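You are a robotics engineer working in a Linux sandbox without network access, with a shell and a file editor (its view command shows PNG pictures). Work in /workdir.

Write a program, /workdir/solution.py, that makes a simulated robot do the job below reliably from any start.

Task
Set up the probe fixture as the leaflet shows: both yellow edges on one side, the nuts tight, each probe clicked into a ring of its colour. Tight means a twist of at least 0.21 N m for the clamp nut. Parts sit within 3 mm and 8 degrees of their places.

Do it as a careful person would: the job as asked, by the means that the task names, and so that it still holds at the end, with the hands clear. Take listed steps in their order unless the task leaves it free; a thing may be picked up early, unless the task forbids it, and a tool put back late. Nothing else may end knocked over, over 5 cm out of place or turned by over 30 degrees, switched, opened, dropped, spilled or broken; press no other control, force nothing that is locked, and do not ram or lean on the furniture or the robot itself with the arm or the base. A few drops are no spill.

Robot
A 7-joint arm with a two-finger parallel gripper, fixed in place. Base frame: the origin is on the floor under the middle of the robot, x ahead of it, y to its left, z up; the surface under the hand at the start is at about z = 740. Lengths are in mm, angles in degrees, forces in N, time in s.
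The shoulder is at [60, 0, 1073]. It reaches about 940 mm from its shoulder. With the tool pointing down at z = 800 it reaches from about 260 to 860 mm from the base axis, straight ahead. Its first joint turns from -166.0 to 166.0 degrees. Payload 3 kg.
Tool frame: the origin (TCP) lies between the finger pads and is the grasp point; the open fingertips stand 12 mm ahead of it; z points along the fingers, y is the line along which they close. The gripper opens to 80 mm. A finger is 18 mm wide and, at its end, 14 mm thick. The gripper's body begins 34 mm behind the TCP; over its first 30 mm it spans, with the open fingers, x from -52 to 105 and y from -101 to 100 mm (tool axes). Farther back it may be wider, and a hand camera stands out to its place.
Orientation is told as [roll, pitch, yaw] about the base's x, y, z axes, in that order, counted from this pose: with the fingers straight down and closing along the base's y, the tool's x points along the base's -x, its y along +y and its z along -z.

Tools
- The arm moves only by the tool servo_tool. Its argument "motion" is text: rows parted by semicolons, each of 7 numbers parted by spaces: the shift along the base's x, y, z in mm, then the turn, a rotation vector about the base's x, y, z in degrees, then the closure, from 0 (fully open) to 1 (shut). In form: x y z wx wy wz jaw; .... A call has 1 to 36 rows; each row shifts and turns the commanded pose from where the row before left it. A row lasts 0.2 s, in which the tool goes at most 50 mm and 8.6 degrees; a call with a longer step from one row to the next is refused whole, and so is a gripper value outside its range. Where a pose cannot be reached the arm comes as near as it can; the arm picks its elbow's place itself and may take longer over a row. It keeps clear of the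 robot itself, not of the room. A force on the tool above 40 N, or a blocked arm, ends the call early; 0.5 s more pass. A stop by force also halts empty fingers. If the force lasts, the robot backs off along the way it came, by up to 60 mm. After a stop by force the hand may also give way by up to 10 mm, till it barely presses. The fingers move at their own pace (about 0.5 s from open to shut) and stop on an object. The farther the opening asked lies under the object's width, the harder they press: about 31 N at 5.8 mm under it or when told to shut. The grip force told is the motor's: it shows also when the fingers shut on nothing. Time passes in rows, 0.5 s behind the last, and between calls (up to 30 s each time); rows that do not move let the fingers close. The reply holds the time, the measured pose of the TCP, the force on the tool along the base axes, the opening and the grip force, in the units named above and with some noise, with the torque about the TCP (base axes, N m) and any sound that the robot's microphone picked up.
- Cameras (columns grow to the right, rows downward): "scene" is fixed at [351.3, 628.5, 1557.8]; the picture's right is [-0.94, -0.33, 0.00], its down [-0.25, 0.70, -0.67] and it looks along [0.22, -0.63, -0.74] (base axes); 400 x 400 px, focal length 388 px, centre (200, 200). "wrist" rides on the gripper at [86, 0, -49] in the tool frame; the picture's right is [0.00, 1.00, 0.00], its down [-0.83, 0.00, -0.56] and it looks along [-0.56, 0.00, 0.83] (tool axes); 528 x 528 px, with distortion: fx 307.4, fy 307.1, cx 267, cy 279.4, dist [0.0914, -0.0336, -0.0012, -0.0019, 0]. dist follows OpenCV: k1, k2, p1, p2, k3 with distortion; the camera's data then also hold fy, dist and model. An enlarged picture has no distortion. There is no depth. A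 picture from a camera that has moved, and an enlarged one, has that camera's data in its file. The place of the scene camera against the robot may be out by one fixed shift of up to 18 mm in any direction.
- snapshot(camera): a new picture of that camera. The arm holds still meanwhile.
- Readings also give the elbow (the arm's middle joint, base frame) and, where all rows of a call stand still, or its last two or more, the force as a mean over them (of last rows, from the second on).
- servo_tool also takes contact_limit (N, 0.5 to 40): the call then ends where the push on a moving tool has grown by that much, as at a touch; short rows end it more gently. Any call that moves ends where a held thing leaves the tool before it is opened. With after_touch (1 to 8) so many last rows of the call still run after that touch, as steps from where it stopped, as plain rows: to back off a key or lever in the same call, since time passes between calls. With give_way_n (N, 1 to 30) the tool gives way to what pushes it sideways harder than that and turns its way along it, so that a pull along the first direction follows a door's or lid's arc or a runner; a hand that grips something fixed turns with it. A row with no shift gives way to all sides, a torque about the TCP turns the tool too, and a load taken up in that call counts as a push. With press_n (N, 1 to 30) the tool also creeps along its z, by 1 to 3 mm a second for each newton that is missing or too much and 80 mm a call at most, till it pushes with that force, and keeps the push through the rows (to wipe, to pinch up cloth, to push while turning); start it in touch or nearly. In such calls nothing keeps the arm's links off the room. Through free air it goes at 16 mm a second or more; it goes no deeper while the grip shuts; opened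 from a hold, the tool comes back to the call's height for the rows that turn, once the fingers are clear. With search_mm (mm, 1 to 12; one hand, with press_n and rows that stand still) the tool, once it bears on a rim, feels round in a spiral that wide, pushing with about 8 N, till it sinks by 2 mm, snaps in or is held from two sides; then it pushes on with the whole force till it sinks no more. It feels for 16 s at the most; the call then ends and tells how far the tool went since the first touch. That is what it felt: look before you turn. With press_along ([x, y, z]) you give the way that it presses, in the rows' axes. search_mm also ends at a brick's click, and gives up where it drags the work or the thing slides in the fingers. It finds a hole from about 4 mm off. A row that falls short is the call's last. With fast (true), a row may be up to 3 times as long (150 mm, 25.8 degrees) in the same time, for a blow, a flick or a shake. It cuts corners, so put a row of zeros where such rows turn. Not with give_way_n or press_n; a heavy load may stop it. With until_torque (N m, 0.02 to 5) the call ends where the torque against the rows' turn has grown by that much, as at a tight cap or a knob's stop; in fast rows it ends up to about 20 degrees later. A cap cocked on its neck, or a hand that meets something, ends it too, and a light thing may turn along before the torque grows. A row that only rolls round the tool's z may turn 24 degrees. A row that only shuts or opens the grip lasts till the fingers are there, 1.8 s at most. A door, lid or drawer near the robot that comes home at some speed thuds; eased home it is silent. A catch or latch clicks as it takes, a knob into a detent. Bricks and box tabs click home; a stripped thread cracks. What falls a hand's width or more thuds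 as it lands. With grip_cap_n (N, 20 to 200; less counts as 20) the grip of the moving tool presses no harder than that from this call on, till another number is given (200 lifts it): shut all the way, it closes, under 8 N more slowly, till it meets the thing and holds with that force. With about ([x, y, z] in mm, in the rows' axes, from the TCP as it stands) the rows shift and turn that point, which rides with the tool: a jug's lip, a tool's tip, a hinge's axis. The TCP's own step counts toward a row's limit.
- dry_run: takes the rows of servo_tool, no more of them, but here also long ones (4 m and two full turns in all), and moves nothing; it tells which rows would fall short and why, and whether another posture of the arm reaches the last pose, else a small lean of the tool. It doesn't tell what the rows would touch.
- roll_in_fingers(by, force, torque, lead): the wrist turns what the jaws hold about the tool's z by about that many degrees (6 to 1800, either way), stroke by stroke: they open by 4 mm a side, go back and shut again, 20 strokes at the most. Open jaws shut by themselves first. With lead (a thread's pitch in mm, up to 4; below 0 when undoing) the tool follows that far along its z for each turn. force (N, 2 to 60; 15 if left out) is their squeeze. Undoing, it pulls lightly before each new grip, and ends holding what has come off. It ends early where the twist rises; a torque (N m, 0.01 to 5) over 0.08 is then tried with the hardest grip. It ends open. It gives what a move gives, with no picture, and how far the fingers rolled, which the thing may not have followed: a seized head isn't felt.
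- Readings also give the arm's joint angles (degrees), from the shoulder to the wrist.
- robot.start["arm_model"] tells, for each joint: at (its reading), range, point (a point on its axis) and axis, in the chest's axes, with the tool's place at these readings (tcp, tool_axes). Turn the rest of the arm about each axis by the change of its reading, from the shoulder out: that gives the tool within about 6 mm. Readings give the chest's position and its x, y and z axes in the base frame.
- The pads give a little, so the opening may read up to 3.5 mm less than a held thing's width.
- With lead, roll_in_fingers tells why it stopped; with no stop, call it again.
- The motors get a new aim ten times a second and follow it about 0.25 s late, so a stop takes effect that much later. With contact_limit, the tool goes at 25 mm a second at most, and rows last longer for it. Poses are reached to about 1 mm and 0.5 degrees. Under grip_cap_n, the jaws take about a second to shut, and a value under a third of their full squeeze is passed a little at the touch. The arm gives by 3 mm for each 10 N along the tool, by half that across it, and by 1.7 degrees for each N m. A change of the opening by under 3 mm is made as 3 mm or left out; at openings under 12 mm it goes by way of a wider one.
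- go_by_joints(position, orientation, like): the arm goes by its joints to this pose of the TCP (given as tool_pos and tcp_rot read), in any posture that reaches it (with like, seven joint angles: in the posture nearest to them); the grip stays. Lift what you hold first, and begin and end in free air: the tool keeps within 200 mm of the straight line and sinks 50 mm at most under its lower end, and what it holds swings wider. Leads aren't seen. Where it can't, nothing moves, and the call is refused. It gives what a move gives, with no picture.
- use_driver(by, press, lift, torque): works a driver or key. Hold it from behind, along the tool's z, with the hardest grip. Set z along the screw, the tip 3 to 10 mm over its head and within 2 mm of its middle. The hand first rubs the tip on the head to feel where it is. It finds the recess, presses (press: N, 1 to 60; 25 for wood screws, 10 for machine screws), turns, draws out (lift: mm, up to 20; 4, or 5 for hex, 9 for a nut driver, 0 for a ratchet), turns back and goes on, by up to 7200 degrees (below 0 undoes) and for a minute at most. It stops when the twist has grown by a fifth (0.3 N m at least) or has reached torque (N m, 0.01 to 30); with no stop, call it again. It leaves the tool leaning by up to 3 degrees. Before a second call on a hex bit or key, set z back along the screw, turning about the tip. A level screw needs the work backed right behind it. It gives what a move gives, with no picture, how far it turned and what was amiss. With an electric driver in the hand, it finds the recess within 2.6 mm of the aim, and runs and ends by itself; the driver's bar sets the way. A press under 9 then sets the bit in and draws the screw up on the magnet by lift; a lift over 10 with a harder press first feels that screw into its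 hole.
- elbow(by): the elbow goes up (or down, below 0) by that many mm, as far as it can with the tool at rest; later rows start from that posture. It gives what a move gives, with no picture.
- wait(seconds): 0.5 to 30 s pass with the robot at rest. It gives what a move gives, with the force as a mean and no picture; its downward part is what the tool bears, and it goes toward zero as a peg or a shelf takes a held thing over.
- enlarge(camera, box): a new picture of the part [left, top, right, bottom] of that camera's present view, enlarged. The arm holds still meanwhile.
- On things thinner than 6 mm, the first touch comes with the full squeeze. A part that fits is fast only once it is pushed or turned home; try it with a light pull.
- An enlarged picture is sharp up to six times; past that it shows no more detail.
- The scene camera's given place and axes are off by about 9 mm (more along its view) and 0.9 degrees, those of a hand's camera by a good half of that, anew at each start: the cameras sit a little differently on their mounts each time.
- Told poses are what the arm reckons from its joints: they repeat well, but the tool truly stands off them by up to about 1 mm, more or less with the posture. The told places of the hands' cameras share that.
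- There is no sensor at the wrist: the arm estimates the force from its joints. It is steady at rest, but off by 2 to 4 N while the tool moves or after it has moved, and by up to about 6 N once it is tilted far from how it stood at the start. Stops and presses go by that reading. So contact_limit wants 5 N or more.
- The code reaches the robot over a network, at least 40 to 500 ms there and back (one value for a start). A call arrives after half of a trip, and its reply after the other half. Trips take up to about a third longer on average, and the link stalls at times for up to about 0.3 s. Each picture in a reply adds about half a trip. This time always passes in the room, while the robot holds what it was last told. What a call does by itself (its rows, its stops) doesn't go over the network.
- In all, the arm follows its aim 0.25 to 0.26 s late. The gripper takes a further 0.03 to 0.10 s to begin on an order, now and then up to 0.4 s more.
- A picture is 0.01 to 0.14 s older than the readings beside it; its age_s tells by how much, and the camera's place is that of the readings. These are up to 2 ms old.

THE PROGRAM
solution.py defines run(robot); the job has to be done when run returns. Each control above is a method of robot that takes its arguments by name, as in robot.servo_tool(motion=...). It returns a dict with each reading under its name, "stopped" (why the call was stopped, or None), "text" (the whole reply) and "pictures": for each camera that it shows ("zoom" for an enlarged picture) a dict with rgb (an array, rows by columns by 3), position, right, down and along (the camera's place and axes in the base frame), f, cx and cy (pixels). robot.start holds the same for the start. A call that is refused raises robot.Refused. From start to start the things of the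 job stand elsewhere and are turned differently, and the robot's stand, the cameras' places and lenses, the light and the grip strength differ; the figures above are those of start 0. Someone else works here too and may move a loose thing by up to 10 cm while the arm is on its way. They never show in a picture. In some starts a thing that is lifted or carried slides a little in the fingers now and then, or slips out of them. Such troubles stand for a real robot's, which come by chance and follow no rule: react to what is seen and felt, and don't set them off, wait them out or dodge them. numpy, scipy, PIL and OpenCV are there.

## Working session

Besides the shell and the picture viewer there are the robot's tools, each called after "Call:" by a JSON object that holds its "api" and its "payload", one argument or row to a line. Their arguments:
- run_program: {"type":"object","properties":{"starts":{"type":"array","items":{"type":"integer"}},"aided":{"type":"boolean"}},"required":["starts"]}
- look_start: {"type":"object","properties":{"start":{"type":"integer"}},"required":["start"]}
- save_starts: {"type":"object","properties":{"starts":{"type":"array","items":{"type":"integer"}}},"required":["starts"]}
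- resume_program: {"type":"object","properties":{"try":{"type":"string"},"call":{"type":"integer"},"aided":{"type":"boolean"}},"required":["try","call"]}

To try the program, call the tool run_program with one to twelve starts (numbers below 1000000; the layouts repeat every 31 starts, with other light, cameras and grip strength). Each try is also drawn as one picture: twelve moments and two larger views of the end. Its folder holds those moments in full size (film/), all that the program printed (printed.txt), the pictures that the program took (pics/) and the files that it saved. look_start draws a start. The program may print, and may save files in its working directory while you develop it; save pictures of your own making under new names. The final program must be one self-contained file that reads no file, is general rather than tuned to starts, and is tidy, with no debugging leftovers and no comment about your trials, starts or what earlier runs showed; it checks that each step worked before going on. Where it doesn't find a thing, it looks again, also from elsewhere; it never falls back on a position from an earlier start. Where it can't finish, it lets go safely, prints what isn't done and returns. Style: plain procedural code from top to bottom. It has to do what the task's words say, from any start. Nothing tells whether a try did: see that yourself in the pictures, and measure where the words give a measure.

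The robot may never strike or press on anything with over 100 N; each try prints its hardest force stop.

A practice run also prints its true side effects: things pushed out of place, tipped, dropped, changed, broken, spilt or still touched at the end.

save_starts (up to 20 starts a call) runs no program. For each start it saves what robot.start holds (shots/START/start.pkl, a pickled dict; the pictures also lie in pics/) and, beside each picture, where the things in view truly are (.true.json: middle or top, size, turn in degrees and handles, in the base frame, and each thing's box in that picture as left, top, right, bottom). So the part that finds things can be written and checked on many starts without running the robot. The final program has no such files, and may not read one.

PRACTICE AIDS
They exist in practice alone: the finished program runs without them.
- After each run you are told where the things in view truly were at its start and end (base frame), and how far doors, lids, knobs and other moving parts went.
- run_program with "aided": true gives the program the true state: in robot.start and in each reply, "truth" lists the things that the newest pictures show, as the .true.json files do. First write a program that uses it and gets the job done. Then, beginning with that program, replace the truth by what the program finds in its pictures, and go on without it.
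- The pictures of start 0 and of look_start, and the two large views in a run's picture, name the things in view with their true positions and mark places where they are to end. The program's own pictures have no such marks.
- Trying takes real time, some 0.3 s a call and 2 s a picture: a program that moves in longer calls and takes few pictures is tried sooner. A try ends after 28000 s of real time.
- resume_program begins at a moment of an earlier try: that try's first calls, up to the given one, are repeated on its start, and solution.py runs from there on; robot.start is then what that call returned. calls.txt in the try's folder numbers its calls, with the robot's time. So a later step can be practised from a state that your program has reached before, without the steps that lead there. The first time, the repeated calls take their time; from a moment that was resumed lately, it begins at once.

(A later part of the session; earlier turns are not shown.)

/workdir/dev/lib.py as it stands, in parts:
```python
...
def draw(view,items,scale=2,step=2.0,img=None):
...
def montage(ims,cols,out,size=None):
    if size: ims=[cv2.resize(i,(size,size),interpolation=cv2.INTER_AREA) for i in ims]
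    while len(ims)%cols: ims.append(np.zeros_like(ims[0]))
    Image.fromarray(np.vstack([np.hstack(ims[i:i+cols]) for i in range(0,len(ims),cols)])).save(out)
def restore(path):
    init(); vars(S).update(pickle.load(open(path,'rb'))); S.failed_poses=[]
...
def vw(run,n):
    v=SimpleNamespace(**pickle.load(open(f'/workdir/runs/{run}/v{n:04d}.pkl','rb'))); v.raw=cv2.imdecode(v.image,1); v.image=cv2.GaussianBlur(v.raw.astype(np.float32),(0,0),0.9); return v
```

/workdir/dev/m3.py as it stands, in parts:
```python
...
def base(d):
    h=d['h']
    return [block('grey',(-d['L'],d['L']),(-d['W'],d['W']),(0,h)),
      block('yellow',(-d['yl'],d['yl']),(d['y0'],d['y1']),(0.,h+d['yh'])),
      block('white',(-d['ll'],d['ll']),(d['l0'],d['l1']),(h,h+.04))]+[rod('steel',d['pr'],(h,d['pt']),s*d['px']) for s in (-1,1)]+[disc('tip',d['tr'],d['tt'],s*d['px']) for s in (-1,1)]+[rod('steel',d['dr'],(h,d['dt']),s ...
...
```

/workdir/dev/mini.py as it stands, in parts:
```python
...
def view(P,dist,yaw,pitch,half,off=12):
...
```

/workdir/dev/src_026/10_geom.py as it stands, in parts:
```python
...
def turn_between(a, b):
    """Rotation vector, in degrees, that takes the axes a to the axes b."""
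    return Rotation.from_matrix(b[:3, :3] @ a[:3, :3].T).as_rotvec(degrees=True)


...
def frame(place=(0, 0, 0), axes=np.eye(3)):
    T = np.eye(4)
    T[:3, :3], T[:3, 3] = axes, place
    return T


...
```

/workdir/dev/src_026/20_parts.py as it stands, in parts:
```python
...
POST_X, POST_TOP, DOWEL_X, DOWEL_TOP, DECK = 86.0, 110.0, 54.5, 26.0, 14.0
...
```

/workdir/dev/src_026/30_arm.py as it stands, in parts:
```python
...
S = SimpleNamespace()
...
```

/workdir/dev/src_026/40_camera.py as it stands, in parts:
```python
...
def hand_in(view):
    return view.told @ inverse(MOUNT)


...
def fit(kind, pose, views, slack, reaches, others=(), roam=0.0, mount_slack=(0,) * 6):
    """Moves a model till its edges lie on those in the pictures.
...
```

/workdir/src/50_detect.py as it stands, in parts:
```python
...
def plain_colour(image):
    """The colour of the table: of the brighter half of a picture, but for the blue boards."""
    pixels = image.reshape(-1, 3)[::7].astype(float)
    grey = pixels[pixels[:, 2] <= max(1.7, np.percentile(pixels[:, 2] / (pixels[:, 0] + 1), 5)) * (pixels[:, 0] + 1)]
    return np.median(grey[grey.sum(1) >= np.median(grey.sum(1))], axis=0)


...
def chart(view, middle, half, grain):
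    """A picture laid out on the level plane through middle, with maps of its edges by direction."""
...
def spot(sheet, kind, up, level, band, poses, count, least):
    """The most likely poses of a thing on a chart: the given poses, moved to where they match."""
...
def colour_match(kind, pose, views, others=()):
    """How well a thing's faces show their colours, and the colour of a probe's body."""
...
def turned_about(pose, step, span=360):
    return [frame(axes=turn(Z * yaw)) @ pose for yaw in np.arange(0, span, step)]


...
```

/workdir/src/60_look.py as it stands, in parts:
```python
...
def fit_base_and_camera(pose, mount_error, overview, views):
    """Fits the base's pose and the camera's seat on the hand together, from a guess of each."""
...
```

```bash
cd /workdir && cat src/65_plan.py
```

```text
# ---------------------------------------------------------------- choosing grasps

Grip = namedtuple("Grip", "axis width patch aims cost")
Plan = namedtuple("Plan", "cost hand source width spare goal")
PAD_MIDDLE, PLAY, TIGHT, CLEARANCE = 3.25, 2.0, -0.8, 1.6


def grip(axis, width, spans, aims, cost=0.0):
    """A way to hold a thing: the line of closing, the width, where the pads may bear, where to aim them."""
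    patch = np.array(list(product(*(np.linspace(a, b, int((b - a) / 1.5) + 1) for a, b in spans))))
    return Grip(axis, width, patch, list(product(*aims)), cost)


GRIPS = {
    "jaw": [grip(Y, 73.6, [(-9, 23), (0, 0), (1, 19)], [(3, 10, 16), [0], (11, 15)], 0.3),
            grip(X, 20, [(0, 0), (-28, 28), (1, 19)], [[0], (0, -8, 8, -15, 15), (11, 15)]),
            grip(Z, 20, [(-9, 9), (-36, 36), (10, 10)], [[0], (0, -15, 15, -28, 28), [10]])],
    "unit": [grip(Y, 55.5, [(-42, 42), (0, 0), (35, 57)], [(0, -12, 12), [0], (45, 49)]),
             grip(Y, 55.5, [(-42, 42), (0, 0), (1, 34)], [(0, -30, 30), [0], (10, 22)], 1.0),
             grip(Z, 58, [(-42, 42), (-26, 26), (29, 29)], [(0, -30, 30), (-16, 16), [29]], 1.0)],
    "tube": [grip(Y, 18, [(0, 0), (0, 0), (0, 70)], [[0], [0], (6, 12, 20, 35, 50, 58, 64)]),
             grip(Z, 70, [(-6, 6), (-6, 6), (35, 35)], [[0], [0], [35]], 2.0)],
    "plate": [grip(Y, 56, [(-99, 99), (0, 0), (1, 9)], [range(-90, 91, 15), [0], [7]])]
    + [grip(turn(X * s * roll) @ Y, 57, [(-99, 99), (0, 0), (z, z)], [range(-90, 91, 15), [0], [5]], roll / 6)
       for s in SIDES for roll, z in ((10, 5), (16, 2))],
    "nut": [grip(Y, 28, [(0, 0), (0, 0), (6, 17)], [[0], [0], (12, 14)]),
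            grip(Z, 17, [(-6, 6), (-6, 6), (8.5, 8.5)], [(0, -4, 4), [0], [8.5]], 2.0)],
    "probe": [grip(Y, 12, [(0, 0), (0, 0), (19, 44)], [[0], [0], (14, 17, 21, 26, 32, 36, 39, 42, 46, 49)]),
              grip(Y, 4, [(0, 0), (0, 0), (2, 19)], [[0], [0], (-3, 0, 3, 7)], 1.5),
              grip(Z, 45, [(-2, 2), (-2, 2), (22.5, 22.5)], [[0], (0, -5, 5), [22.5]], 2.0)],
}
# The directions that are up as a thing lies on the table, by how many more times it has to be put down.
TURNINGS = {"jaw": [[Z], [X, -X, Y]], "unit": [[Z], [X, -X], [Y, -Y, -Z]], "tube": [[Z], [X]], "plate": [[Z]],
            "nut": [[Z], [X], [-Z]], "probe": [[X]]}
STEEPEST = {"jaw": 62, "unit": 62, "tube": 49, "plate": 49, "nut": 49, "probe": 49}
TOLERABLE_LEVER = {"jaw": 40, "unit": 12, "tube": 90, "plate": 30, "nut": 40, "probe": 40}


def alike(kind, pose, step=15):
    """A pose, or for a round thing its turns about its own axis that the fingers can meet."""
    if kind not in ROUND:
        return [pose]
    upright = abs(pose[2, 2]) > 0.9
    pose = axis_frame(pose[:3, 3], pose[:3, 2])
    return [pose @ flat_frame(0, 0, 0, yaw) for yaw in range(0, 360, step if upright else 180)]


def lean_cost(kind, along):
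    """What it costs that the fingers point this way rather than straight down."""
    lean = np.degrees(np.arccos(np.clip(-along[..., 2], -1, 1)))
    return np.where(lean < STEEPEST[kind], 0.7 * (lean / 45) ** 2 + lean / 150, np.inf)


def grasps(kind, pose):
    """All grasps of a thing that keep the fingertips off its support, each with a cost, cheapest first."""
    found = []
    for source, way_to_hold, tilt in product(alike(kind, pose), GRIPS[kind], np.arange(0, 360, 7.5)):
        for y in [way_to_hold.axis] + [-way_to_hold.axis] * (kind not in ROUND or way_to_hold.axis is Z):
            z = turn(y * tilt) @ axis_frame(np.zeros(3), y)[:3, 0]
            axes = source[:3, :3] @ np.column_stack([np.cross(y, z), y, z])
            if abs(axes[2, 1]) > 0.45 or axes[2, 2] > -np.cos(np.radians(STEEPEST[kind])):
                continue
            tips = corners(finger_solids(way_to_hold.width, PLAY)[::3]) @ axes.T
            patch = carry(source, way_to_hold.patch)
            upward = (Z - axes[:, 1] * axes[2, 1]) / (1 - axes[2, 1] ** 2)
            for aim in way_to_hold.aims:
                place = carry(source, aim) - PAD_MIDDLE * axes[:, 2]
                place += upward * max(CLEARANCE - headroom(place + tips), 0)
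                on_pad = (patch - place) @ axes
                touched = patch[(np.abs(on_pad[:, 0]) <= 9) & (np.abs(on_pad[:, 2] - PAD_MIDDLE) <= 8.75)]
                extent = np.linalg.norm(np.ptp(touched, axis=0)) if len(touched) else 0
                if extent > 2.9:
                    lever = np.linalg.norm(touched.mean(0) - carry(source, MIDDLES[kind]))
                    cost = way_to_hold.cost + 6 / extent + lever / TOLERABLE_LEVER[kind]
                    at = frame(place, axes)
                    found.append((cost + lean_cost(kind, axes[:, 2]), at, source, way_to_hold.width))
    return sorted(found, key=lambda grasp: grasp[0])


def hand_cost(pose, width, scene, least=0.6):
    """How hard a pose is on the arm and how close it comes to things, and the room beside the fingers."""
    strain, twist = posture(pose)
    if np.isinf(strain):
        return np.inf, 0
    solids = finger_solids(width, PLAY)
    fingers = gap(solids, pose, scene, 9)
    if fingers < least or headroom(carry(pose, corners(solids))) < 0.3:
        return np.inf, 0
    body = min(gap(HAND_BODY, pose, scene, 14), headroom(carry(pose, corners(HAND_BODY[:-1]))),
               wrist_gap(pose, twist, scene) + 5)
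    if body < 3:
        return np.inf, 0
    failures = sum(np.linalg.norm(pose[:3, 3] - failed[:3, 3]) < 12 and abs(pose[:3, 1] @ failed[:3, 1]) > 0.9
                   and angle(pose[:3, 2], failed[:3, 2]) < 15 for failed in S.failed_poses)
    return strain + 2 * failures + max(4 - fingers, 0) ** 2 / 8 + max(14 - body, 0) ** 2 / 100, fingers


def good_to_mount(kind, on_thing):
    """Whether a grasp will do for mounting: a nut is held on its axis, the plate squarely by its middle."""
    if kind == "nut":
        return on_thing[2, 2] < -0.9995 and np.hypot(*on_thing[:2, 3]) < 0.7
    return kind != "plate" or abs(on_thing[0, 3]) < 50 and abs(on_thing[2, 1]) < 0.1


def best_move(thing, pose, goals, to_mount=False):
    """The cheapest grasp by which a thing gets from a pose to one of some goals, each with its cost."""
    scene, own = surroundings(thing), (skin(thing.kind), [])
    extras, ends = np.array([extra for extra, _ in goals]), np.reshape([end for _, end in goals], (-1, 4, 4))
    best = Plan(np.inf, *[None] * 5)
    for cost, at, source, width in grasps(thing.kind, pose):
        if cost >= best.cost:
            break
        on_thing = inverse(source) @ at
        totals = cost + extras + lean_cost(thing.kind, ends[:, :3, :3] @ on_thing[:3, 2])
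        if totals.min(initial=np.inf) >= best.cost or to_mount and not good_to_mount(thing.kind, on_thing):
            continue
        here, spare = hand_cost(at, width, scene, TIGHT)
        if np.isinf(here) or gap(HAND_BODY + finger_solids(width + 2 * PLAY), on_thing, own, 2) < 1.5:
            continue
        totals += here
        for k in np.argsort(totals):
            if totals[k] >= best.cost:
                break
            total = totals[k] + hand_cost(ends[k] @ on_thing, width, scene)[0]
            if total < best.cost:
                best = Plan(total, at, source, width, spare, ends[k])
    return best


def free_spot(thing):
    """A bare place on the table, near the robot, where a thing can be put down and taken anew."""
    points = surroundings(thing)[0]
    size = np.linalg.norm((skin(thing.kind) - MIDDLES[thing.kind])[:, :2], axis=1).max()
    spots = carry(S.base.pose, list(product(range(-160, 161, 40), (-135, -165, -195), [0])))
    free = [min(np.linalg.norm((points - spot)[:, :2], axis=1).min(), max(size + 30, 80))
            - abs(distance_out(spot) - 450) / 8 - np.linalg.norm(spot - S.base.pose[:3, 3]) / 20 for spot in spots]
    return spots[np.argmax(free)]


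def on_table(kind, pose, spot):
    """A pose shifted so that the thing touches the table at a spot."""
    return shifted(pose, spot - carry(pose, MIDDLES[kind]) * [1, 1, 0] - Z * carry(pose, skin(kind))[:, 2].min())


def laid_down(kind, spot, up, yaw, tip=0):
    """The pose of a thing that lies on the table at a spot, maybe still tipped a little."""
    return on_table(kind, frame(axes=turn(Z * yaw) @ turn(Y * tip)) @ resting(kind, up, 0), spot)


def ways_down(kind, spot, up, yaw):
    """The poses, each with a cost, from which a thing that is let go comes to lie in a given way."""
    poses = [(0, pose) for pose in either_way(kind, laid_down(kind, spot, up, yaw))]
    if kind == "nut":
        poses += [(0.5, laid_down(kind, spot, up, spin, tip) @ flat_frame(0, 0, 0, roll)) for tip in (15, -15)
                  for spin, roll in (product(range(0, 360, 15), [0]) if up[2] else [(yaw, 0), (yaw, 180)])]
    return [(cost + drop / 4, shifted(pose, Z * drop)) for cost, pose in poses for drop in (0, 2, 6, 12)]


def by_way_of_table(thing, goals):
    """The cheapest way to put a thing down so that it is a step nearer to being taken for its goals."""
    kind, spot, to_mount = thing.kind, free_spot(thing), True
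    for ups in TURNINGS[kind]:
        stops = []
        for up in ups:
            for yaw in range(0, 1 if kind in ROUND and up[2] else 360, 30):
                onward = best_move(thing, laid_down(kind, spot, up, yaw), goals, to_mount).cost
                if np.isfinite(onward):
                    stops += [(onward + cost, pose) for cost, pose in ways_down(kind, spot, up, yaw)]
        goals, to_mount = stops, False
        plan = best_move(thing, thing.pose, goals)
        if np.isfinite(plan.cost):
            break
    return plan


def ways_aside(thing):
    """The poses, each with a cost, from which a thing can be left on a free place, however it then lies."""
    spot = free_spot(thing)
    return [(rank + cost, pose) for rank, ups in enumerate(TURNINGS[thing.kind]) for up in ups
            for yaw in range(0, 360, 45) for cost, pose in ways_down(thing.kind, spot, up, yaw)]


def way_to_unload():
    """The best pose in which to leave the held thing on the table, if need be tilted as it is."""
    kind, scene, spot = S.held.kind, surroundings(S.held), free_spot(S.held)
    stops = ways_aside(S.held) + [(5, on_table(kind, pose, spot)) for pose in turned_about(hand() @ S.grip, 30)]
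    costs = [cost + lean_cost(kind, at[:3, 2]) for cost, pose in stops for at in [pose @ inverse(S.grip)]]
    costs = [cost + hand_cost(pose @ inverse(S.grip), S.held_width, scene)[0] if np.isfinite(cost) else cost
             for cost, (_, pose) in zip(costs, stops)]
    return stops[np.argmin(costs)][1] if np.isfinite(min(costs)) else on_table(kind, hand() @ S.grip, spot)


def blockers(thing):
    """The loose neighbours of a thing, first those that alone keep the hand from it, and the nearest."""
    def away(other):
        return np.linalg.norm(middle_of(other) - middle_of(thing))

    def blocked_without(other):
        scene = surroundings(thing, other)
        return all(np.isinf(hand_cost(at, width, scene)[0]) for _, at, _, width in choices)

    choices = grasps(thing.kind, thing.pose)
    near = [other for other in S.things if other.loose and other is not thing and away(other) < 110]
    return sorted(near, key=lambda other: (blocked_without(other), away(other)))


def either_way(kind, pose):
    """All poses in which a thing looks and serves the same."""
    poses = alike(kind, pose)
    if kind in ("tube", "jaw"):
        over = frame(Z * 2 * MIDDLES[kind][2], turn(X * 180))
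        poses += [each @ over for each in poses]
    return poses
```

```bash
cd /workdir && cat src/70_job.py; cat dev/lib.py
```

```text
# ---------------------------------------------------------------- picking and placing

# How far above its seat a thing first meets what guides it there.
ENTRY = {"jaw": DOWEL_TOP - DECK, "unit": 20, "tube": POST_TOP - DECK, "plate": POST_TOP - PLATE_FOOT,
         "nut": POST_TOP - PLATE_TOP}
THREAD, PITCH, TWIST = 7.0, 1.25, 0.35
SOCKET_DEPTH, CLICK_FORCE = 10.0, 24.0
TRIES = 8


def close_view(points):
    return take(np.vstack([points + 8, points - 8]))


def settle(goal):
    for _ in range(3):
        miss = goal[:3, 3] - hand()[:3, 3]
        if np.hypot(*miss[:2]) < 0.4 and is_at(goal, 1.5, 0.5):
            break
        move(shifted(goal, -0.1 * unit(miss)), step=3, swing=1)


def lower(goal, limit=8, step=5.0):
    """Goes to a pose below, stopping at a touch; tells how far above it the hand has stopped."""
    move(goal, step=step, contact_limit=limit)
    return hand()[2, 3] - goal[2, 3]


def rise(by):
    move(shifted(hand(), Z * by), step=15)


def holds():
    return S.held is not None and -4.5 < S.reading["gripper_width"] - S.held_width < 2.5


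def pick(thing, plan):
    S.opening = min(plan.width + 2 * PLAY + np.clip(plan.spare - 1, 2 * TIGHT, 8), FULL_OPENING)
    back = standoff(plan.hand, S.opening)
    travel(shifted(plan.hand, back))
    view = close_view(carry(plan.source, skin(thing.kind)))
    pose, score = fit(thing.kind, plan.source, [view], [3, 3, 0.2, 0.3, 0.3, 4], [2.5, 1.5, 1, 0.7],
                      models_but(thing), roam=6)
    S.failed_poses.append(plan.hand)
    if score < 0.45:
        raise Trouble(f"the {thing.kind} is no longer where it was")
    goal = pose @ inverse(plan.source) @ plan.hand
    if thing.kind in ROUND and abs(pose[2, 2]) > 0.9:
        goal = shifted(plan.hand, carry(pose, MIDDLES[thing.kind]) - carry(plan.source, MIDDLES[thing.kind]))
    goal[2, 3] += np.clip(CLEARANCE - headroom(carry(goal, corners(finger_solids(S.opening)))), 0, 1.5)
    thing.pose = pose
    settle(shifted(goal, back))
    if lower(goal) > 2.0:
        move(shifted(goal, back), step=15)
        survey(*search_plan(middle_of(thing))[0])
        raise Trouble(f"the fingers met something beside the {thing.kind}")
    miss = carry(inverse(hand()), goal[:3, 3]) * [1, 0, 1]
    S.held, S.held_width, S.grip = thing, plan.width, shifted(inverse(plan.hand) @ plan.source, miss)
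    set_fingers(0)
    if holds():
        rise(30)
    if not holds():
        raise Trouble(f"the fingers did not keep the {thing.kind}")
    S.failed_poses.pop()


def measure_grip(view):
    """Measures how the thing sits between the fingers; tells if that has worked."""
    kind, at = S.held.kind, hand_in(view)
    ways = np.kron(np.eye(2), at[:3, :3]) @ np.diag([2, 0.15, 2, 0.6, 4, 0.3])
    best = (None, 0.0)
    for slide, swing, roam in [(0, 0, 0), (3.5, 0, 0), *product((0, 7, 14), (0, 8, -8, 18, -18, 30, -30), [8])]:
        guess = shifted(at, -Z * slide) @ frame(axes=turn(Y * swing)) @ S.grip
        guess = shifted(guess, at[:3, 1] * at[2, 1] * slide)
        best = max(best, fit(kind, guess, [view], ways, [2, 1.2, 0.8, 0.5], roam=roam), key=lambda item: item[1])
        if best[1] > (0.7 if roam else 0.85):
            break
    if best[1] > 0.5:
        S.grip = inverse(at) @ best[0]
    return best[1] > 0.5 and holds()


def let_go():
    thing, S.held = S.held, None
    if thing:
        thing.pose = hand() @ S.grip
        width = max(S.reading["gripper_width"], S.held_width)
        spare = gap(finger_solids(width, PLAY), hand(), surroundings(thing), 9)
        set_fingers(width + 2 * PLAY + np.clip(spare - 1, 0, 6))
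    move(shifted(hand(), standoff(hand(), S.opening)), step=15)


def put_down(goal):
    travel(shifted(goal, Z * 20) @ inverse(S.grip))
    measure_grip(close_view(carry(hand() @ S.grip, skin(S.held.kind))))
    at = goal @ inverse(S.grip)
    at[2, 3] += max(CLEARANCE - headroom(carry(at, corners(finger_solids(S.held_width)))), 0)
    lower(at, step=3)
    let_go()


def find_again(thing):
    """Seeks a thing that has got away, and makes it the next of its kind to be dealt with."""
    forget(thing)
    locate(thing.kind, thing.colour, middle_of(thing), stock(thing.kind, thing.colour, SURE)).merit = URGENT


def carry_over(thing, plan):
    pick(thing, plan)
    put_down(plan.goal)
    if not examine(thing):
        find_again(thing)
        raise Trouble(f"the {thing.kind} does not lie as it was put down")


def make_room(thing):
    """Clears away a neighbour that keeps the hand from a thing; tells if there was one."""
    for other in blockers(thing):
        if not examine(other):
            return True
        plan = best_move(other, other.pose, ways_aside(other))
        if np.isfinite(plan.cost):
            carry_over(other, plan)
            return True
    return False


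def fetch(thing, goals):
    """Gets a thing into the hand in a grasp that suits one of the goals, and gives that goal."""
    good_enough = 3.2
    for _ in range(6):
        if sum(np.linalg.norm(failed[:3, 3] - middle_of(thing)) < 40 for failed in S.failed_poses) > 3:
            S.failed_poses = []
            break
        plan = best_move(thing, thing.pose, goals, to_mount=True)
        detour = by_way_of_table(thing, goals) if plan.cost > good_enough else plan
        if detour.cost < plan.cost:
            carry_over(thing, detour)
            good_enough = 6
        elif np.isfinite(plan.cost):
            pick(thing, plan)
            return plan.goal
        elif stock(thing.kind, thing.colour, SURE, [thing] + S.shunned) or not make_room(thing):
            break
    S.shunned.append(thing)
    raise Trouble(f"the hand cannot get at the {thing.kind}")


def fixture_top():
    return next((thing for thing in S.things if thing.kind == "plate" and not thing.loose), S.base)


def follow_fixture(roam):
    """Looks where the fixture stands now, as the work may push it a little, and notes that for all its parts."""
    top = fixture_top()
    view = take(carry(top.pose, 1.1 * corners(MODELS[top.kind][:1])))
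    seen, score = fit(top.kind, top.pose, [view], [3, 3, 0.3, 0, 0, 1.5], [2.5, 2, 1.5, 1], models_but(top), roam)
    if score > 0.55:
        change = shifted(seen, Z * (top.pose[2, 3] - seen[2, 3])) @ inverse(top.pose)
        for thing in S.things:
            if thing is S.base or thing.kind in MIDDLES and not thing.loose:
                thing.pose = change @ thing.pose


def line_up(goal, entry):
    """Looks at the held thing just over what guides it to its goal; gives the hand's pose for the goal."""
    def unseen(pose):
        eye = carry(pose @ inverse(S.grip), MOUNT[:3, 3])
        return covered(models_but(thing), eye, carry(pose, skin(thing.kind)) - 3 * Z).mean() + pose[2, 3] / 400

    thing, top = S.held, fixture_top()
    travel(min((shifted(goal, Z * (entry + above)) for above in (14, 30, 45)), key=unseen) @ inverse(S.grip))
    view = close_view(np.vstack([carry(hand() @ S.grip, skin(thing.kind)), around(goal[:3, 3] + Z * entry, 25)]))
    if not measure_grip(view):
        raise Trouble(f"the {thing.kind} has slipped")
    thing.pose = hand() @ S.grip
    seen, score = fit(top.kind, top.pose, [view], [0.6, 0.6, 0.5, 0, 0, 0.2], [2, 1.5, 1, 0.7], models_but(top))
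    return (seen @ inverse(top.pose) @ goal if score > 0.45 else goal) @ inverse(S.grip)


def sink(at, entry):
    """Lowers the held thing towards a pose for as long as it yields; tells if it has got there."""
    over = shifted(at, Z * (entry + 3))
    move(raised(hand(), over[2, 3]), over, step=5, swing=2)
    settle(over)
    left, before = entry + 3, np.inf
    while 1.5 < left < before - 1:
        entered = left < entry - 4
        before, stage = left, -2 if entered else entry - 6
        left = stage + lower(shifted(at, Z * stage), step=3.5 if entered else 1.5)
        if entered and left > max(before - 1, 2):
            stay(2, press_n=8, search_mm=2, press_along=[0, 0, -1])
            left = hand()[2, 3] - at[2, 3]
    return left < max(2, entry / 8) and holds()


def insert(goal, entry):
    """Lowers the held thing to its goal, trying beside it where it bears on a rim; gives the hand's pose there."""
    for reach in (0, 1.5, 2.7):
        at = line_up(goal, entry)
        for aside in [0 * X] + [turn(Z * yaw) @ X * reach for yaw in range(0, 360, 60) if reach]:
            if holds() and sink(shifted(at, aside), entry):
                return frame((*hand()[:2, 3], at[2, 3]), at[:3, :3])
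        move(raised(hand(), at[2, 3] + entry + 14), step=8)
    S.failed_poses.append(at)
    raise Trouble(f"the {S.held.kind} does not go in")


def as_it_lies(thing, seat):
    return min(either_way(thing.kind, seat), key=lambda pose: np.linalg.norm(turn_between(thing.pose, pose)))


def lies_at(thing, seat, above=2.3):
    """Whether a thing is known to be in its seat, or no higher over it than told."""
    seat = as_it_lies(thing, seat)
    off = middle_of(thing) - carry(seat, MIDDLES[thing.kind])
    askew = max(angle(thing.pose[:3, k], seat[:3, k]) for k in ([2] if thing.kind in ROUND else [0, 2]))
    return np.hypot(*off[:2]) < 4 and -5 < off[2] < above and askew < 6


def confirm(thing, place):
    """Looks whether a thing sits at its place on the base; if not, it is the next to be dealt with again."""
    size = np.linalg.norm(skin(thing.kind) - MIDDLES[thing.kind], axis=1).max()
    view = look(middle_of(thing), size + 15, 170 + size, 32, subject=thing)
    follow_fixture(5)
    seat = as_it_lies(thing, S.base.pose @ place)
    thing.pose, score = max((fit(thing.kind, shifted(seat, Z * up), [view], [0.6, 0.6, 3, 2, 2, 1], [3, 2, 1.2, 0.8],
                                 models_but(thing)) for up in (0, 4, 8, 12)), key=lambda item: item[1])
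    if score < 0.5 or not lies_at(thing, seat):
        thing.merit = URGENT
        raise Trouble(f"the {thing.kind} does not sit in its place")
    thing.pose, thing.loose, thing.merit = seat, False, 1.0
    S.things = [other for other in S.things if not (other.loose and all_mounted(other.kind))]


def mount(kind, place):
    thing, seat = locate(kind, None), S.base.pose @ place
    if not lies_at(thing, seat):
        insert(fetch(thing, [(0, pose) for pose in either_way(kind, seat)]), ENTRY[kind])
        let_go()
    confirm(thing, place)


def hover(place, yaws, opening):
    """Brings the fingers plumb over a place, at the easiest of some yaws; gives their pose at the place."""
    scene = surroundings(*[thing for thing in S.things if thing.loose])
    poses = [frame(place, attitude(bearing(S.base.pose[:3, 0]) + yaw)) for yaw in yaws]
    at = min(poses, key=lambda pose: hand_cost(shifted(pose, Z * 3), opening, scene)[0])
    S.opening = opening
    travel(shifted(at, Z * 30))
    settle(shifted(at, Z * 30))
    return at


def run_down(nut, seat):
    """Turns a nut down its post till the twist rises; tells if it has."""
    place = np.array([*nut.pose[:2, 3], seat[2, 3] + 18.5])
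    if lower(hover(place, range(0, 360, 30), 42)) > 3:
        return False
    for _ in range(7):
        settle(frame(place, attitude(yaw_and_lean(hand(), 0)[0])))
        reply = keep(S.robot.roll_in_fingers(by=900, force=15, torque=TWIST, lead=PITCH))
        S.opening = reply["gripper_width"]
        if reply["stopped"]:
            return "twist" in reply["stopped"]
    return False


def screw_on(place):
    nut, seat = locate("nut", None), S.base.pose @ place
    if not lies_at(nut, seat, THREAD + 3):
        goal = fetch(nut, [(0, pose) for pose in either_way("nut", seat)])
        insert(shifted(goal, Z * THREAD), ENTRY["nut"] - THREAD)
        let_go()
    nut.merit = URGENT
    tight = run_down(nut, seat)
    rise(40)
    if not tight:
        raise Trouble("the nut does not get tight")
    nut.pose = seat
    confirm(nut, place)


def snaps(at, force=CLICK_FORCE):
    """Pushes firmly down to a pose; tells if something was heard to snap home."""
    return "snap" in move(shifted(at, -Z * 9), step=2, contact_limit=force)["text"]


def press_home(seat):
    at = hover(carry(seat, (0, 0, PROBE_LENGTH + 12)), (90, -90), 0)
    if lower(shifted(at, Z * SOCKET_DEPTH)) < 4 and not snaps(at):
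        snaps(at, CLICK_FORCE + 6)
    rise(35)


def plug(colour, place):
    probe, seat, home = locate("probe", colour), S.base.pose @ place, False
    if not lies_at(probe, seat, SOCKET_DEPTH + 4):
        goal = fetch(probe, [(up / 8, shifted(pose, Z * up))
                             for pose in either_way("probe", seat) for up in (0, 4, 7, SOCKET_DEPTH)])
        up = goal[2, 3] - seat[2, 3]
        at = insert(shifted(goal, Z * (SOCKET_DEPTH - up)), PIN_LENGTH - SOCKET_DEPTH)
        at = shifted(at, Z * (up - SOCKET_DEPTH))
        home = up < 1 and snaps(at)
        lower(at, step=3)
        let_go()
    if not home:
        press_home(seat)
    probe.pose = seat
    confirm(probe, place)


def set_down():
    """Puts down on the table whatever is still between the fingers, and opens them."""
    if not S.held:
        return
    rise(30)
    if S.opening == 0 and S.reading["gripper_width"] > 1:
        put_down(way_to_unload())
    else:
        let_go()


def recover():
    """Frees the hand, finds what it held, and looks whether the fixture has been pushed."""
    thing = S.held
    if thing:
        set_down()
        find_again(thing)
    if S.things:
        look(carry(fixture_top().pose, Z * 10), 110, 290, 16)
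        follow_fixture(20)


def attempt(step, *arguments):
    """Takes a step, and takes it anew after a mishap."""
    S.shunned, S.failed_poses = [], []
    for tries in range(TRIES):
        try:
            if tries:
                recover()
            return step(*arguments)
        except (Trouble, S.robot.Refused) as mishap:
            reason = str(mishap)
    raise Trouble(reason)


def begin(robot):
    start = robot.start
    S.robot, S.reading, S.reading_offset, S.opening = robot, start, np.zeros(6), FULL_OPENING
    S.lens, S.mount_error = start["pictures"]["wrist"], np.eye(4)
    S.shoulder = np.add(start["arm_model"]["point"][1], start["chest position"])
    S.table, S.signatures, S.things, S.held, S.duds, S.lights = 740.0, {}, [], None, [], []


def get_bearings():
    S.things, S.mount_error = [], np.eye(4)
    S.base, overview = find_base()
    find_leaflet([overview] + calibrate(S.base, overview))
    take_stock()


def build(todo):
    """Takes the leaflet's steps in their order, striking each from the list."""
    attempt(get_bearings)
    for side in SIDES:
        attempt(mount, "jaw", flat_frame(side * DOWEL_X, 0, DECK, 90 + 90 * side))
    todo.pop(0)
    attempt(mount, "unit", frame(Z * DECK))
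    todo.pop(0)
    for side in SIDES:
        attempt(mount, "tube", frame((side * POST_X, 0, DECK)))
    todo.pop(0)
    attempt(mount, "plate", frame(Z * PLATE_FOOT))
    todo.pop(0)
    for side in SIDES:
        attempt(screw_on, frame((side * POST_X, 0, PLATE_TOP)))
    todo.pop(0)
    for colour, x, y in RINGS:
        attempt(plug, colour, frame((x, y, PLATE_TOP - PIN_LENGTH)))
        todo.pop(0)


def withdraw():
    """Sets down whatever is still held, and takes the hand well clear."""
    try:
        set_down()
    except (Trouble, S.robot.Refused):
        if holds():
            lower(shifted(hand(), Z * (S.table - hand()[2, 3])))
        let_go()
    move(raised(hand(), S.table + 260))


def run(robot):
    todo = ["jaws", "unit", "tubes", "plate", "nuts"] + [f"{colour} probe" for colour, _, _ in RINGS]
    begin(robot)
    try:
        build(todo)
    except Trouble as trouble:
        print(f"Not done: {', '.join(todo)}; {trouble}.")
    withdraw()
import pickle,json,time,glob,sys,os
from scipy.optimize import least_squares
src=''.join(open(m).read() for m in sorted(glob.glob('/workdir/src/*.py')))
exec(src)
from PIL import Image
np.set_printoptions(suppress=True,precision=2,linewidth=160)
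def init():
    S.shoulder=np.array([60,0,1073.]); S.table=740.; S.signatures={}; S.mount_error=np.eye(4); S.reading_offset=np.zeros(6); S.shunned=[]; S.lights=[]
init()
def load(path):
    d=pickle.load(open(path,'rb'))
    V=[]
    for v in d['views']:
        v=SimpleNamespace(**v); v.raw=v.image; v.image=cv2.GaussianBlur(v.raw.astype(np.float32),(0,0),0.9); V.append(v)
    d['views']=V
    return d
def draw(view,items,scale=2,step=2.0,img=None):
    im=cv2.resize(view.raw,None,fx=scale,fy=scale,interpolation=cv2.INTER_CUBIC) if img is None else img
    eye=camera(view)[:3,3]
    for it in items:
        kind,pose=it[:2]; col=it[2] if len(it)>2 else (255,0,255)
        p,_=visible_edges(MODELS[kind],carry(inverse(pose),eye),step)
        for q in (project(view,carry(pose,p))+0.5)*scale-0.5:
            if 0<=q[0]<im.shape[1] and 0<=q[1]<im.shape[0]: im[int(round(q[1])):int(round(q[1]))+1,int(round(q[0])):int(round(q[0]))+1]=col
    return im
def montage(ims,cols,out,size=None):
    if size: ims=[cv2.resize(i,(size,size),interpolation=cv2.INTER_AREA) for i in ims]
    while len(ims)%cols: ims.append(np.zeros_like(ims[0]))
    Image.fromarray(np.vstack([np.hstack(ims[i:i+cols]) for i in range(0,len(ims),cols)])).save(out)
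def restore(path):
    init(); vars(S).update(pickle.load(open(path,'rb'))); S.failed_poses=[]
def loc(T): Q=inverse(S.base.pose)@T; return f'{Q[:3,3].round(1)} z{Q[:3,2].round(2)} yaw{bearing(Q[:3,0]):.0f}'
def show(p): return (round(p.cost,2),p.hand is not None and (p.width,round(p.spare,1),loc(p.hand),loc(p.goal@inverse(p.source)@p.hand)))
def why(pose,width,scene):
    so=finger_solids(width,PLAY)
    return np.array([*posture(pose)[:2],gap(so,pose,scene,9),headroom(carry(pose,corners(so))),gap(HAND_BODY,pose,scene,14),headroom(carry(pose,corners(HAND_BODY[:-1])))]).round(1)

def vw(run,n):
    v=SimpleNamespace(**pickle.load(open(f'/workdir/runs/{run}/v{n:04d}.pkl','rb'))); v.raw=cv2.imdecode(v.image,1); v.image=cv2.GaussianBlur(v.raw.astype(np.float32),(0,0),0.9); return v
```

```bash
cd /workdir && head -30 runs/027_start10/log.txt | cut -c1-220; ls runs/027_start10/v00[0-4]*.pkl; cat dev/t31.py; ls runs/027_start10 | grep -v -E '^(o|v|s)[0-9]'
```

```text
[15] TROUBLE in calibrate the camera could not be calibrated hand [ 69.2 -26.3 258.3] z[-0.07  0.02 -1.  ] yaw-13.0 [37.5, 15.0, -3.3, 111.2, 6.3, 53.6, -91.3]
[19]  fit follow_fixture base 0.57 d [ 1.53 -0.75  0.13] w [0.  0.  0.1]
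[40] calibrate [526.5 418.9 735. ] -45.11 [  0.7   5.6 -12.9]
[40] leaflet [ 79.3 222.4  -6.5] z[ 0.05 -0.92  0.39] yaw2.4
[43] survey [315.  40.   0.] nut:93 nut:74 black:73 grey:72 blue:70 grey:70 brown:70 brown:65 red:64 tube:48 black:44 tube:43
[46] survey [-315.   40.    0.] nut:93 nut:74 black:73 grey:72 blue:70 grey:70 brown:70 brown:65 red:64 tube:48 black:44 tube:43 unit:74 jaw:92 jaw:72 tube:77 plate:70 tube:58 tube:43
[49] survey [ 120. -130.    0.] nut:93 nut:74 black:73 grey:72 blue:70 grey:70 brown:70 brown:65 red:64 tube:48 black:44 tube:43 unit:74 jaw:92 jaw:72 tube:77 plate:70 tube:58 tube:43 tube:47
[52] survey [-120. -130.    0.] nut:93 nut:74 black:73 grey:72 blue:70 grey:70 brown:70 brown:65 red:64 tube:48 black:44 tube:43 unit:74 jaw:92 jaw:72 tube:77 plate:70 tube:43 tube:47 tube:58 tube:56 tube:45
[55] survey [ 430. -140.    0.] nut:93 nut:74 black:73 grey:72 blue:70 grey:70 brown:70 brown:65 red:64 tube:48 black:44 tube:43 unit:74 jaw:92 jaw:72 tube:77 plate:70 tube:43 tube:47 tube:58 tube:56 tube:45
[58] survey [-430. -140.    0.] nut:93 nut:74 black:73 grey:72 blue:70 grey:70 brown:70 brown:65 red:64 tube:48 black:44 tube:43 unit:74 jaw:92 jaw:72 tube:77 plate:70 tube:47 tube:58 tube:56 tube:45 tube:43
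[61] survey [-0. 90.  0.] nut:93 nut:74 black:73 grey:72 blue:70 grey:70 brown:70 brown:65 red:64 tube:48 black:44 tube:43 unit:74 jaw:92 jaw:72 tube:77 plate:70 tube:58 tube:43 black:53 tube:51 tube:47 tube:45 tube:42
[61] == done bearings
[67]  board [ 2. -0.  0.] 0.63
[67] examine jaw None True 0.8 [-313.9  -39.2   11.2] z[-0.    0.01  1.  ] yaw-177.0
[67] pick jaw cost 1.53 w 73.6 spare 9 hand [-318.2  -39.2   29.2] z[ 0.39  0.01 -0.92] yaw3.3 ->  [-50.3   0.   32. ] z[-0.38 -0.   -0.92] yaw-180.0
[70]  fit pick jaw 0.62 d [ 1.08  0.38 -0.07] w [0.  0.1 0.4]
[73]  settle [-0.05  0.24 -0.13] [ 0.29 -0.11  0.16]
[74]    servo_tool {'contact_limit': 8} z 768.6 F [-0.1, -1.7, -0.3] w 80.0 
[76]  picked w 73.6 F [-0.5, -4.3, -2.8] 32.4
[78]    servo_tool {} z 899.0 F [0.6, -2.9, -2.5] w 0.0 heard: thud | stopped in row 6: the held thing left the tool; the commanded pose is now the measured one
[78] TROUBLE in travel the arm did not get to its pose hand [-300.2  -35.6  159.5] z[ 0.34  0.01 -0.94] yaw-9.0 [62.1, 34.8, 13.7, 94.5, -28.6, 64.4, -36.9]
[84] survey [-299.  -36.    0.] 160 jaw nut:93 nut:74 black:73 grey:72 blue:70 grey:70 brown:70 brown:65 red:64 black:44 unit:74 jaw:72 tube:77 plate:70 black:53 jaw:92 tube:71
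[90]  board [0.4 0.6 0. ] 0.79
[90] examine jaw None True 0.79 [-318.3  -39.8   11.2] z[0.01 0.01 1.  ] yaw177.5
[94]  fit follow_fixture base 0.81 d [ 0.75  0.19 -0.1 ] w [0.  0.  0.1]
[100]  board [-0.5 -0.5  0. ] 0.63
[100] examine jaw None True 0.79 [-319.   -40.7   11.1] z[-0.01  0.02  1.  ] yaw177.3
[100] pick jaw cost 1.55 w 73.6 spare 9 hand [-323.3  -40.2   29. ] z[ 0.39 -0.04 -0.92] yaw-2.2 ->  [-50.3   0.   32. ] z[-0.38  0.   -0.92] yaw180.0
[103]  fit pick jaw 0.66 d [ 0.13 -0.63 -0.04] w [0.1 0.1 0.2]
[103]  settle [-0.16 -0.35 -0.83] [-0.27  0.02 -0.4 ]
runs/027_start10/v0003.pkl
runs/027_start10/v0006.pkl
runs/027_start10/v0009.pkl
runs/027_start10/v0012.pkl
runs/027_start10/v0015.pkl
runs/027_start10/v0018.pkl
runs/027_start10/v0019.pkl
runs/027_start10/v0022.pkl
runs/027_start10/v0025.pkl
runs/027_start10/v0028.pkl
runs/027_start10/v0031.pkl
runs/027_start10/v0034.pkl
runs/027_start10/v0037.pkl
runs/027_start10/v0040.pkl
runs/027_start10/v0043.pkl
runs/027_start10/v0046.pkl
runs/027_start10/v0049.pkl
exec(open('/workdir/dev/lib.py').read())
def cal(run,first,verbose=True):
    ns=sorted(int(f[-8:-4]) for f in glob.glob(f'runs/{run}/v*.pkl')); ns=[n for n in ns if n>=first][:5]
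    V=[vw(run,n) for n in ns]; init(); S.things=[]
    restore(sorted(glob.glob(f'runs/{run}/s*.pkl'))[0]); pose=S.base.pose; S.mount_error=np.eye(4); S.table=740
    pose=pose.copy(); pose[2,3]=740
    pose,score=fit('base',pose,[V[0]],[8,8,.1,0,0,3],[5,3,2,2],roam=15)
    overview,views=V[0],V[1:]; slack=[8,8,5,0,0,2]
    def rep(w,s): 
        if verbose: print(w,round(s,2),pose[:3,3],S.mount_error[:3,3],turn_between(np.eye(4),S.mount_error))
    rep('first',score)
    for roam, reaches in ((18, [3, 2]), (5, [2, 1.5, 1, 1])):
        pose, s = fit("base", pose, views, slack, reaches, roam=roam, mount_slack=[4, 4, 4, 0.5, 0.5, 0.5]); rep('roam',s)
    for reach in (2.5, 1, 1):
        _, pads = fit("pads", hand_in(overview), [overview], [0] * 6, [reach, 0.7 * reach, 0.7],mount_slack=[4, 4, 4, 0, 0, 0]); rep('pads',pads)
        pose, s = fit("base", pose, views, slack, [2, 1.2, 1], mount_slack=[0, 0, 0, 0.5, 0.5, 0.5]); rep('base',s)
    return V,pose
if __name__=='__main__':
    V,pose=cal('027_start10',0); ims=[draw(v,[('base',pose),('pads',hand_in(v),(0,255,0))],1.2) for v in V]
    V,pose=cal('027_start10',28); ims+=[draw(V[0],[('base',pose),('pads',hand_in(V[0]),(0,255,0))],1.2)]
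    montage(ims,3,'/tmp/m.png')
calls.txt
end.pkl
film
film.png
log.txt
pics
printed.txt
solution.py
```

```bash
cd /workdir && cat > dev/t34.py <<'E'
exec(open('/workdir/dev/lib.py').read())
run='027_start10'
restore(sorted(glob.glob(f'runs/{run}/s*.pkl'))[0]); B=S.base.pose
ims=[]
for ns in ((3,6,9,12,15),(28,31,34,37,40)):
    W=[vw(run,k) for k in ns]; view=W[0]; S.table=740.
    found=[]
    for depth in np.arange(-24, 25, 2):
        S.mount_error = frame(Z * depth)
        _, score = fit("pads", hand_in(view), [view], [0] * 6, [1.5, 1, 0.7], roam=12, mount_slack=[6, 6, 3, 0, 0, 0])
        found.append((score,S.mount_error)); print(depth,round(score,2),S.mount_error[:3,3])
    S.mount_error=max(found,key=lambda i:i[0])[1]
    S.table_colour=plain_colour(view.image); place=B[:3,3]*[1,1,0]+[30,-40,754]
    for _, pose in spot(chart(view, place, 360, 3.0), "base", Z, DECK, 1, turned_about(frame(Z * S.table), 4), 3, 0.15):
        pose, score = fit("base", pose, [view], [8, 8, 0.1, 0, 0, 3], [5, 3, 2, 2])
        if score > 0.5 and colour_match("base", pose, [view])[0] > 0.25: break
    print('base',score,pose[:3,3])
    s,p,m=fit_base_and_camera(pose,S.mount_error,W[0],W[1:]); print(s,p[:3,3],m[:3,3],turn_between(np.eye(4),m))
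    if ns[0]==3: ims=[draw(v,[('base',p),('pads',hand_in(v),(0,255,0))],1.2) for v in W]
    else: ims+=[draw(W[0],[('base',p),('pads',hand_in(W[0]),(0,255,0))],1.2)]
montage(ims,3,'/tmp/m.png')
E
python dev/t34.py
```

```text
-24 0.68 [ -5.47   1.   -24.51]
-22 0.69 [ -4.5    1.68 -22.67]
-20 0.48 [ -2.39   3.28 -18.76]
-18 0.55 [ -1.94   2.91 -18.14]
-16 0.47 [  2.76   4.25 -17.  ]
-14 0.91 [  0.66   5.84 -13.  ]
-12 0.91 [  0.65   5.84 -12.96]
-10 0.91 [  0.65   5.85 -12.93]
-8 0.58 [ 2.8   7.07 -8.75]
-6 0.49 [-2.5   7.58 -7.08]
-4 0.48 [-3.94  8.34 -4.52]
-2 0.48 [-5.38  9.73 -1.83]
0 0.47 [-5.61  9.83 -1.35]
2 0.34 [-4.74  4.56  3.71]
4 0.48 [ 0.48 -4.18  5.41]
6 0.52 [ 0.53 -3.88  5.67]
8 0.41 [ 1.63 -2.96  7.28]
10 0.3 [-6.73  4.54  9.86]
12 0.29 [-2.66  3.27 11.53]
14 0.37 [-4.25  1.48 13.54]
16 0.42 [-5.85  3.65 16.52]
18 0.58 [-7.31  5.45 19.04]
20 0.32 [-0.39  5.94 19.91]
22 0.35 [-0.95  6.24 20.63]
24 0.39 [-1.91  7.19 23.78]
base 0.5525806209102819 [523.02 415.44 739.94]
0.6579190823180092 [526.37 418.74 735.89] [  0.98   5.88 -12.98] [ 0.   -0.15  0.03]
-24 0.6 [  5.96   1.88 -22.91]
-22 0.6 [  5.93   1.9  -22.84]
-20 0.5 [ -3.58   2.23 -20.92]
-18 0.45 [ -1.94   3.42 -17.9 ]
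-16 0.51 [ -0.31   4.91 -14.86]
-14 0.84 [  0.64   5.69 -12.98]
-12 0.83 [  0.63   5.69 -12.95]
-10 0.51 [ -0.62   6.98 -10.53]
-8 0.53 [ 2.98  6.87 -8.43]
-6 0.52 [ 2.94  5.55 -6.41]
-4 0.5 [ 0.73  6.64 -2.07]
-2 0.49 [ 0.71  6.44 -1.66]
0 0.31 [0.71 4.95 0.52]
2 0.45 [-0.17  6.74  0.35]
4 0.5 [ 0.43 -4.36  5.33]
6 0.52 [ 0.42 -4.01  5.6 ]
8 0.42 [ 1.88 -2.08  8.3 ]
10 0.44 [-4.87  8.88  9.2 ]
12 0.45 [-4.2   1.02 13.11]
14 0.47 [-4.18  1.21 13.3 ]
16 0.54 [ 6.36  3.02 15.9 ]
18 0.33 [-2.33  3.68 16.85]
20 0.47 [ 1.03  5.38 19.73]
22 0.46 [ 2.04  5.74 21.67]
24 0.51 [ 0.71  5.96 24.17]
base 0.6783534205174501 [528.41 415.52 740.  ]
0.6688110062779198 [526.49 418.98 736.11] [  0.82   5.68 -12.95] [-0.02 -0.08  0.01]
```

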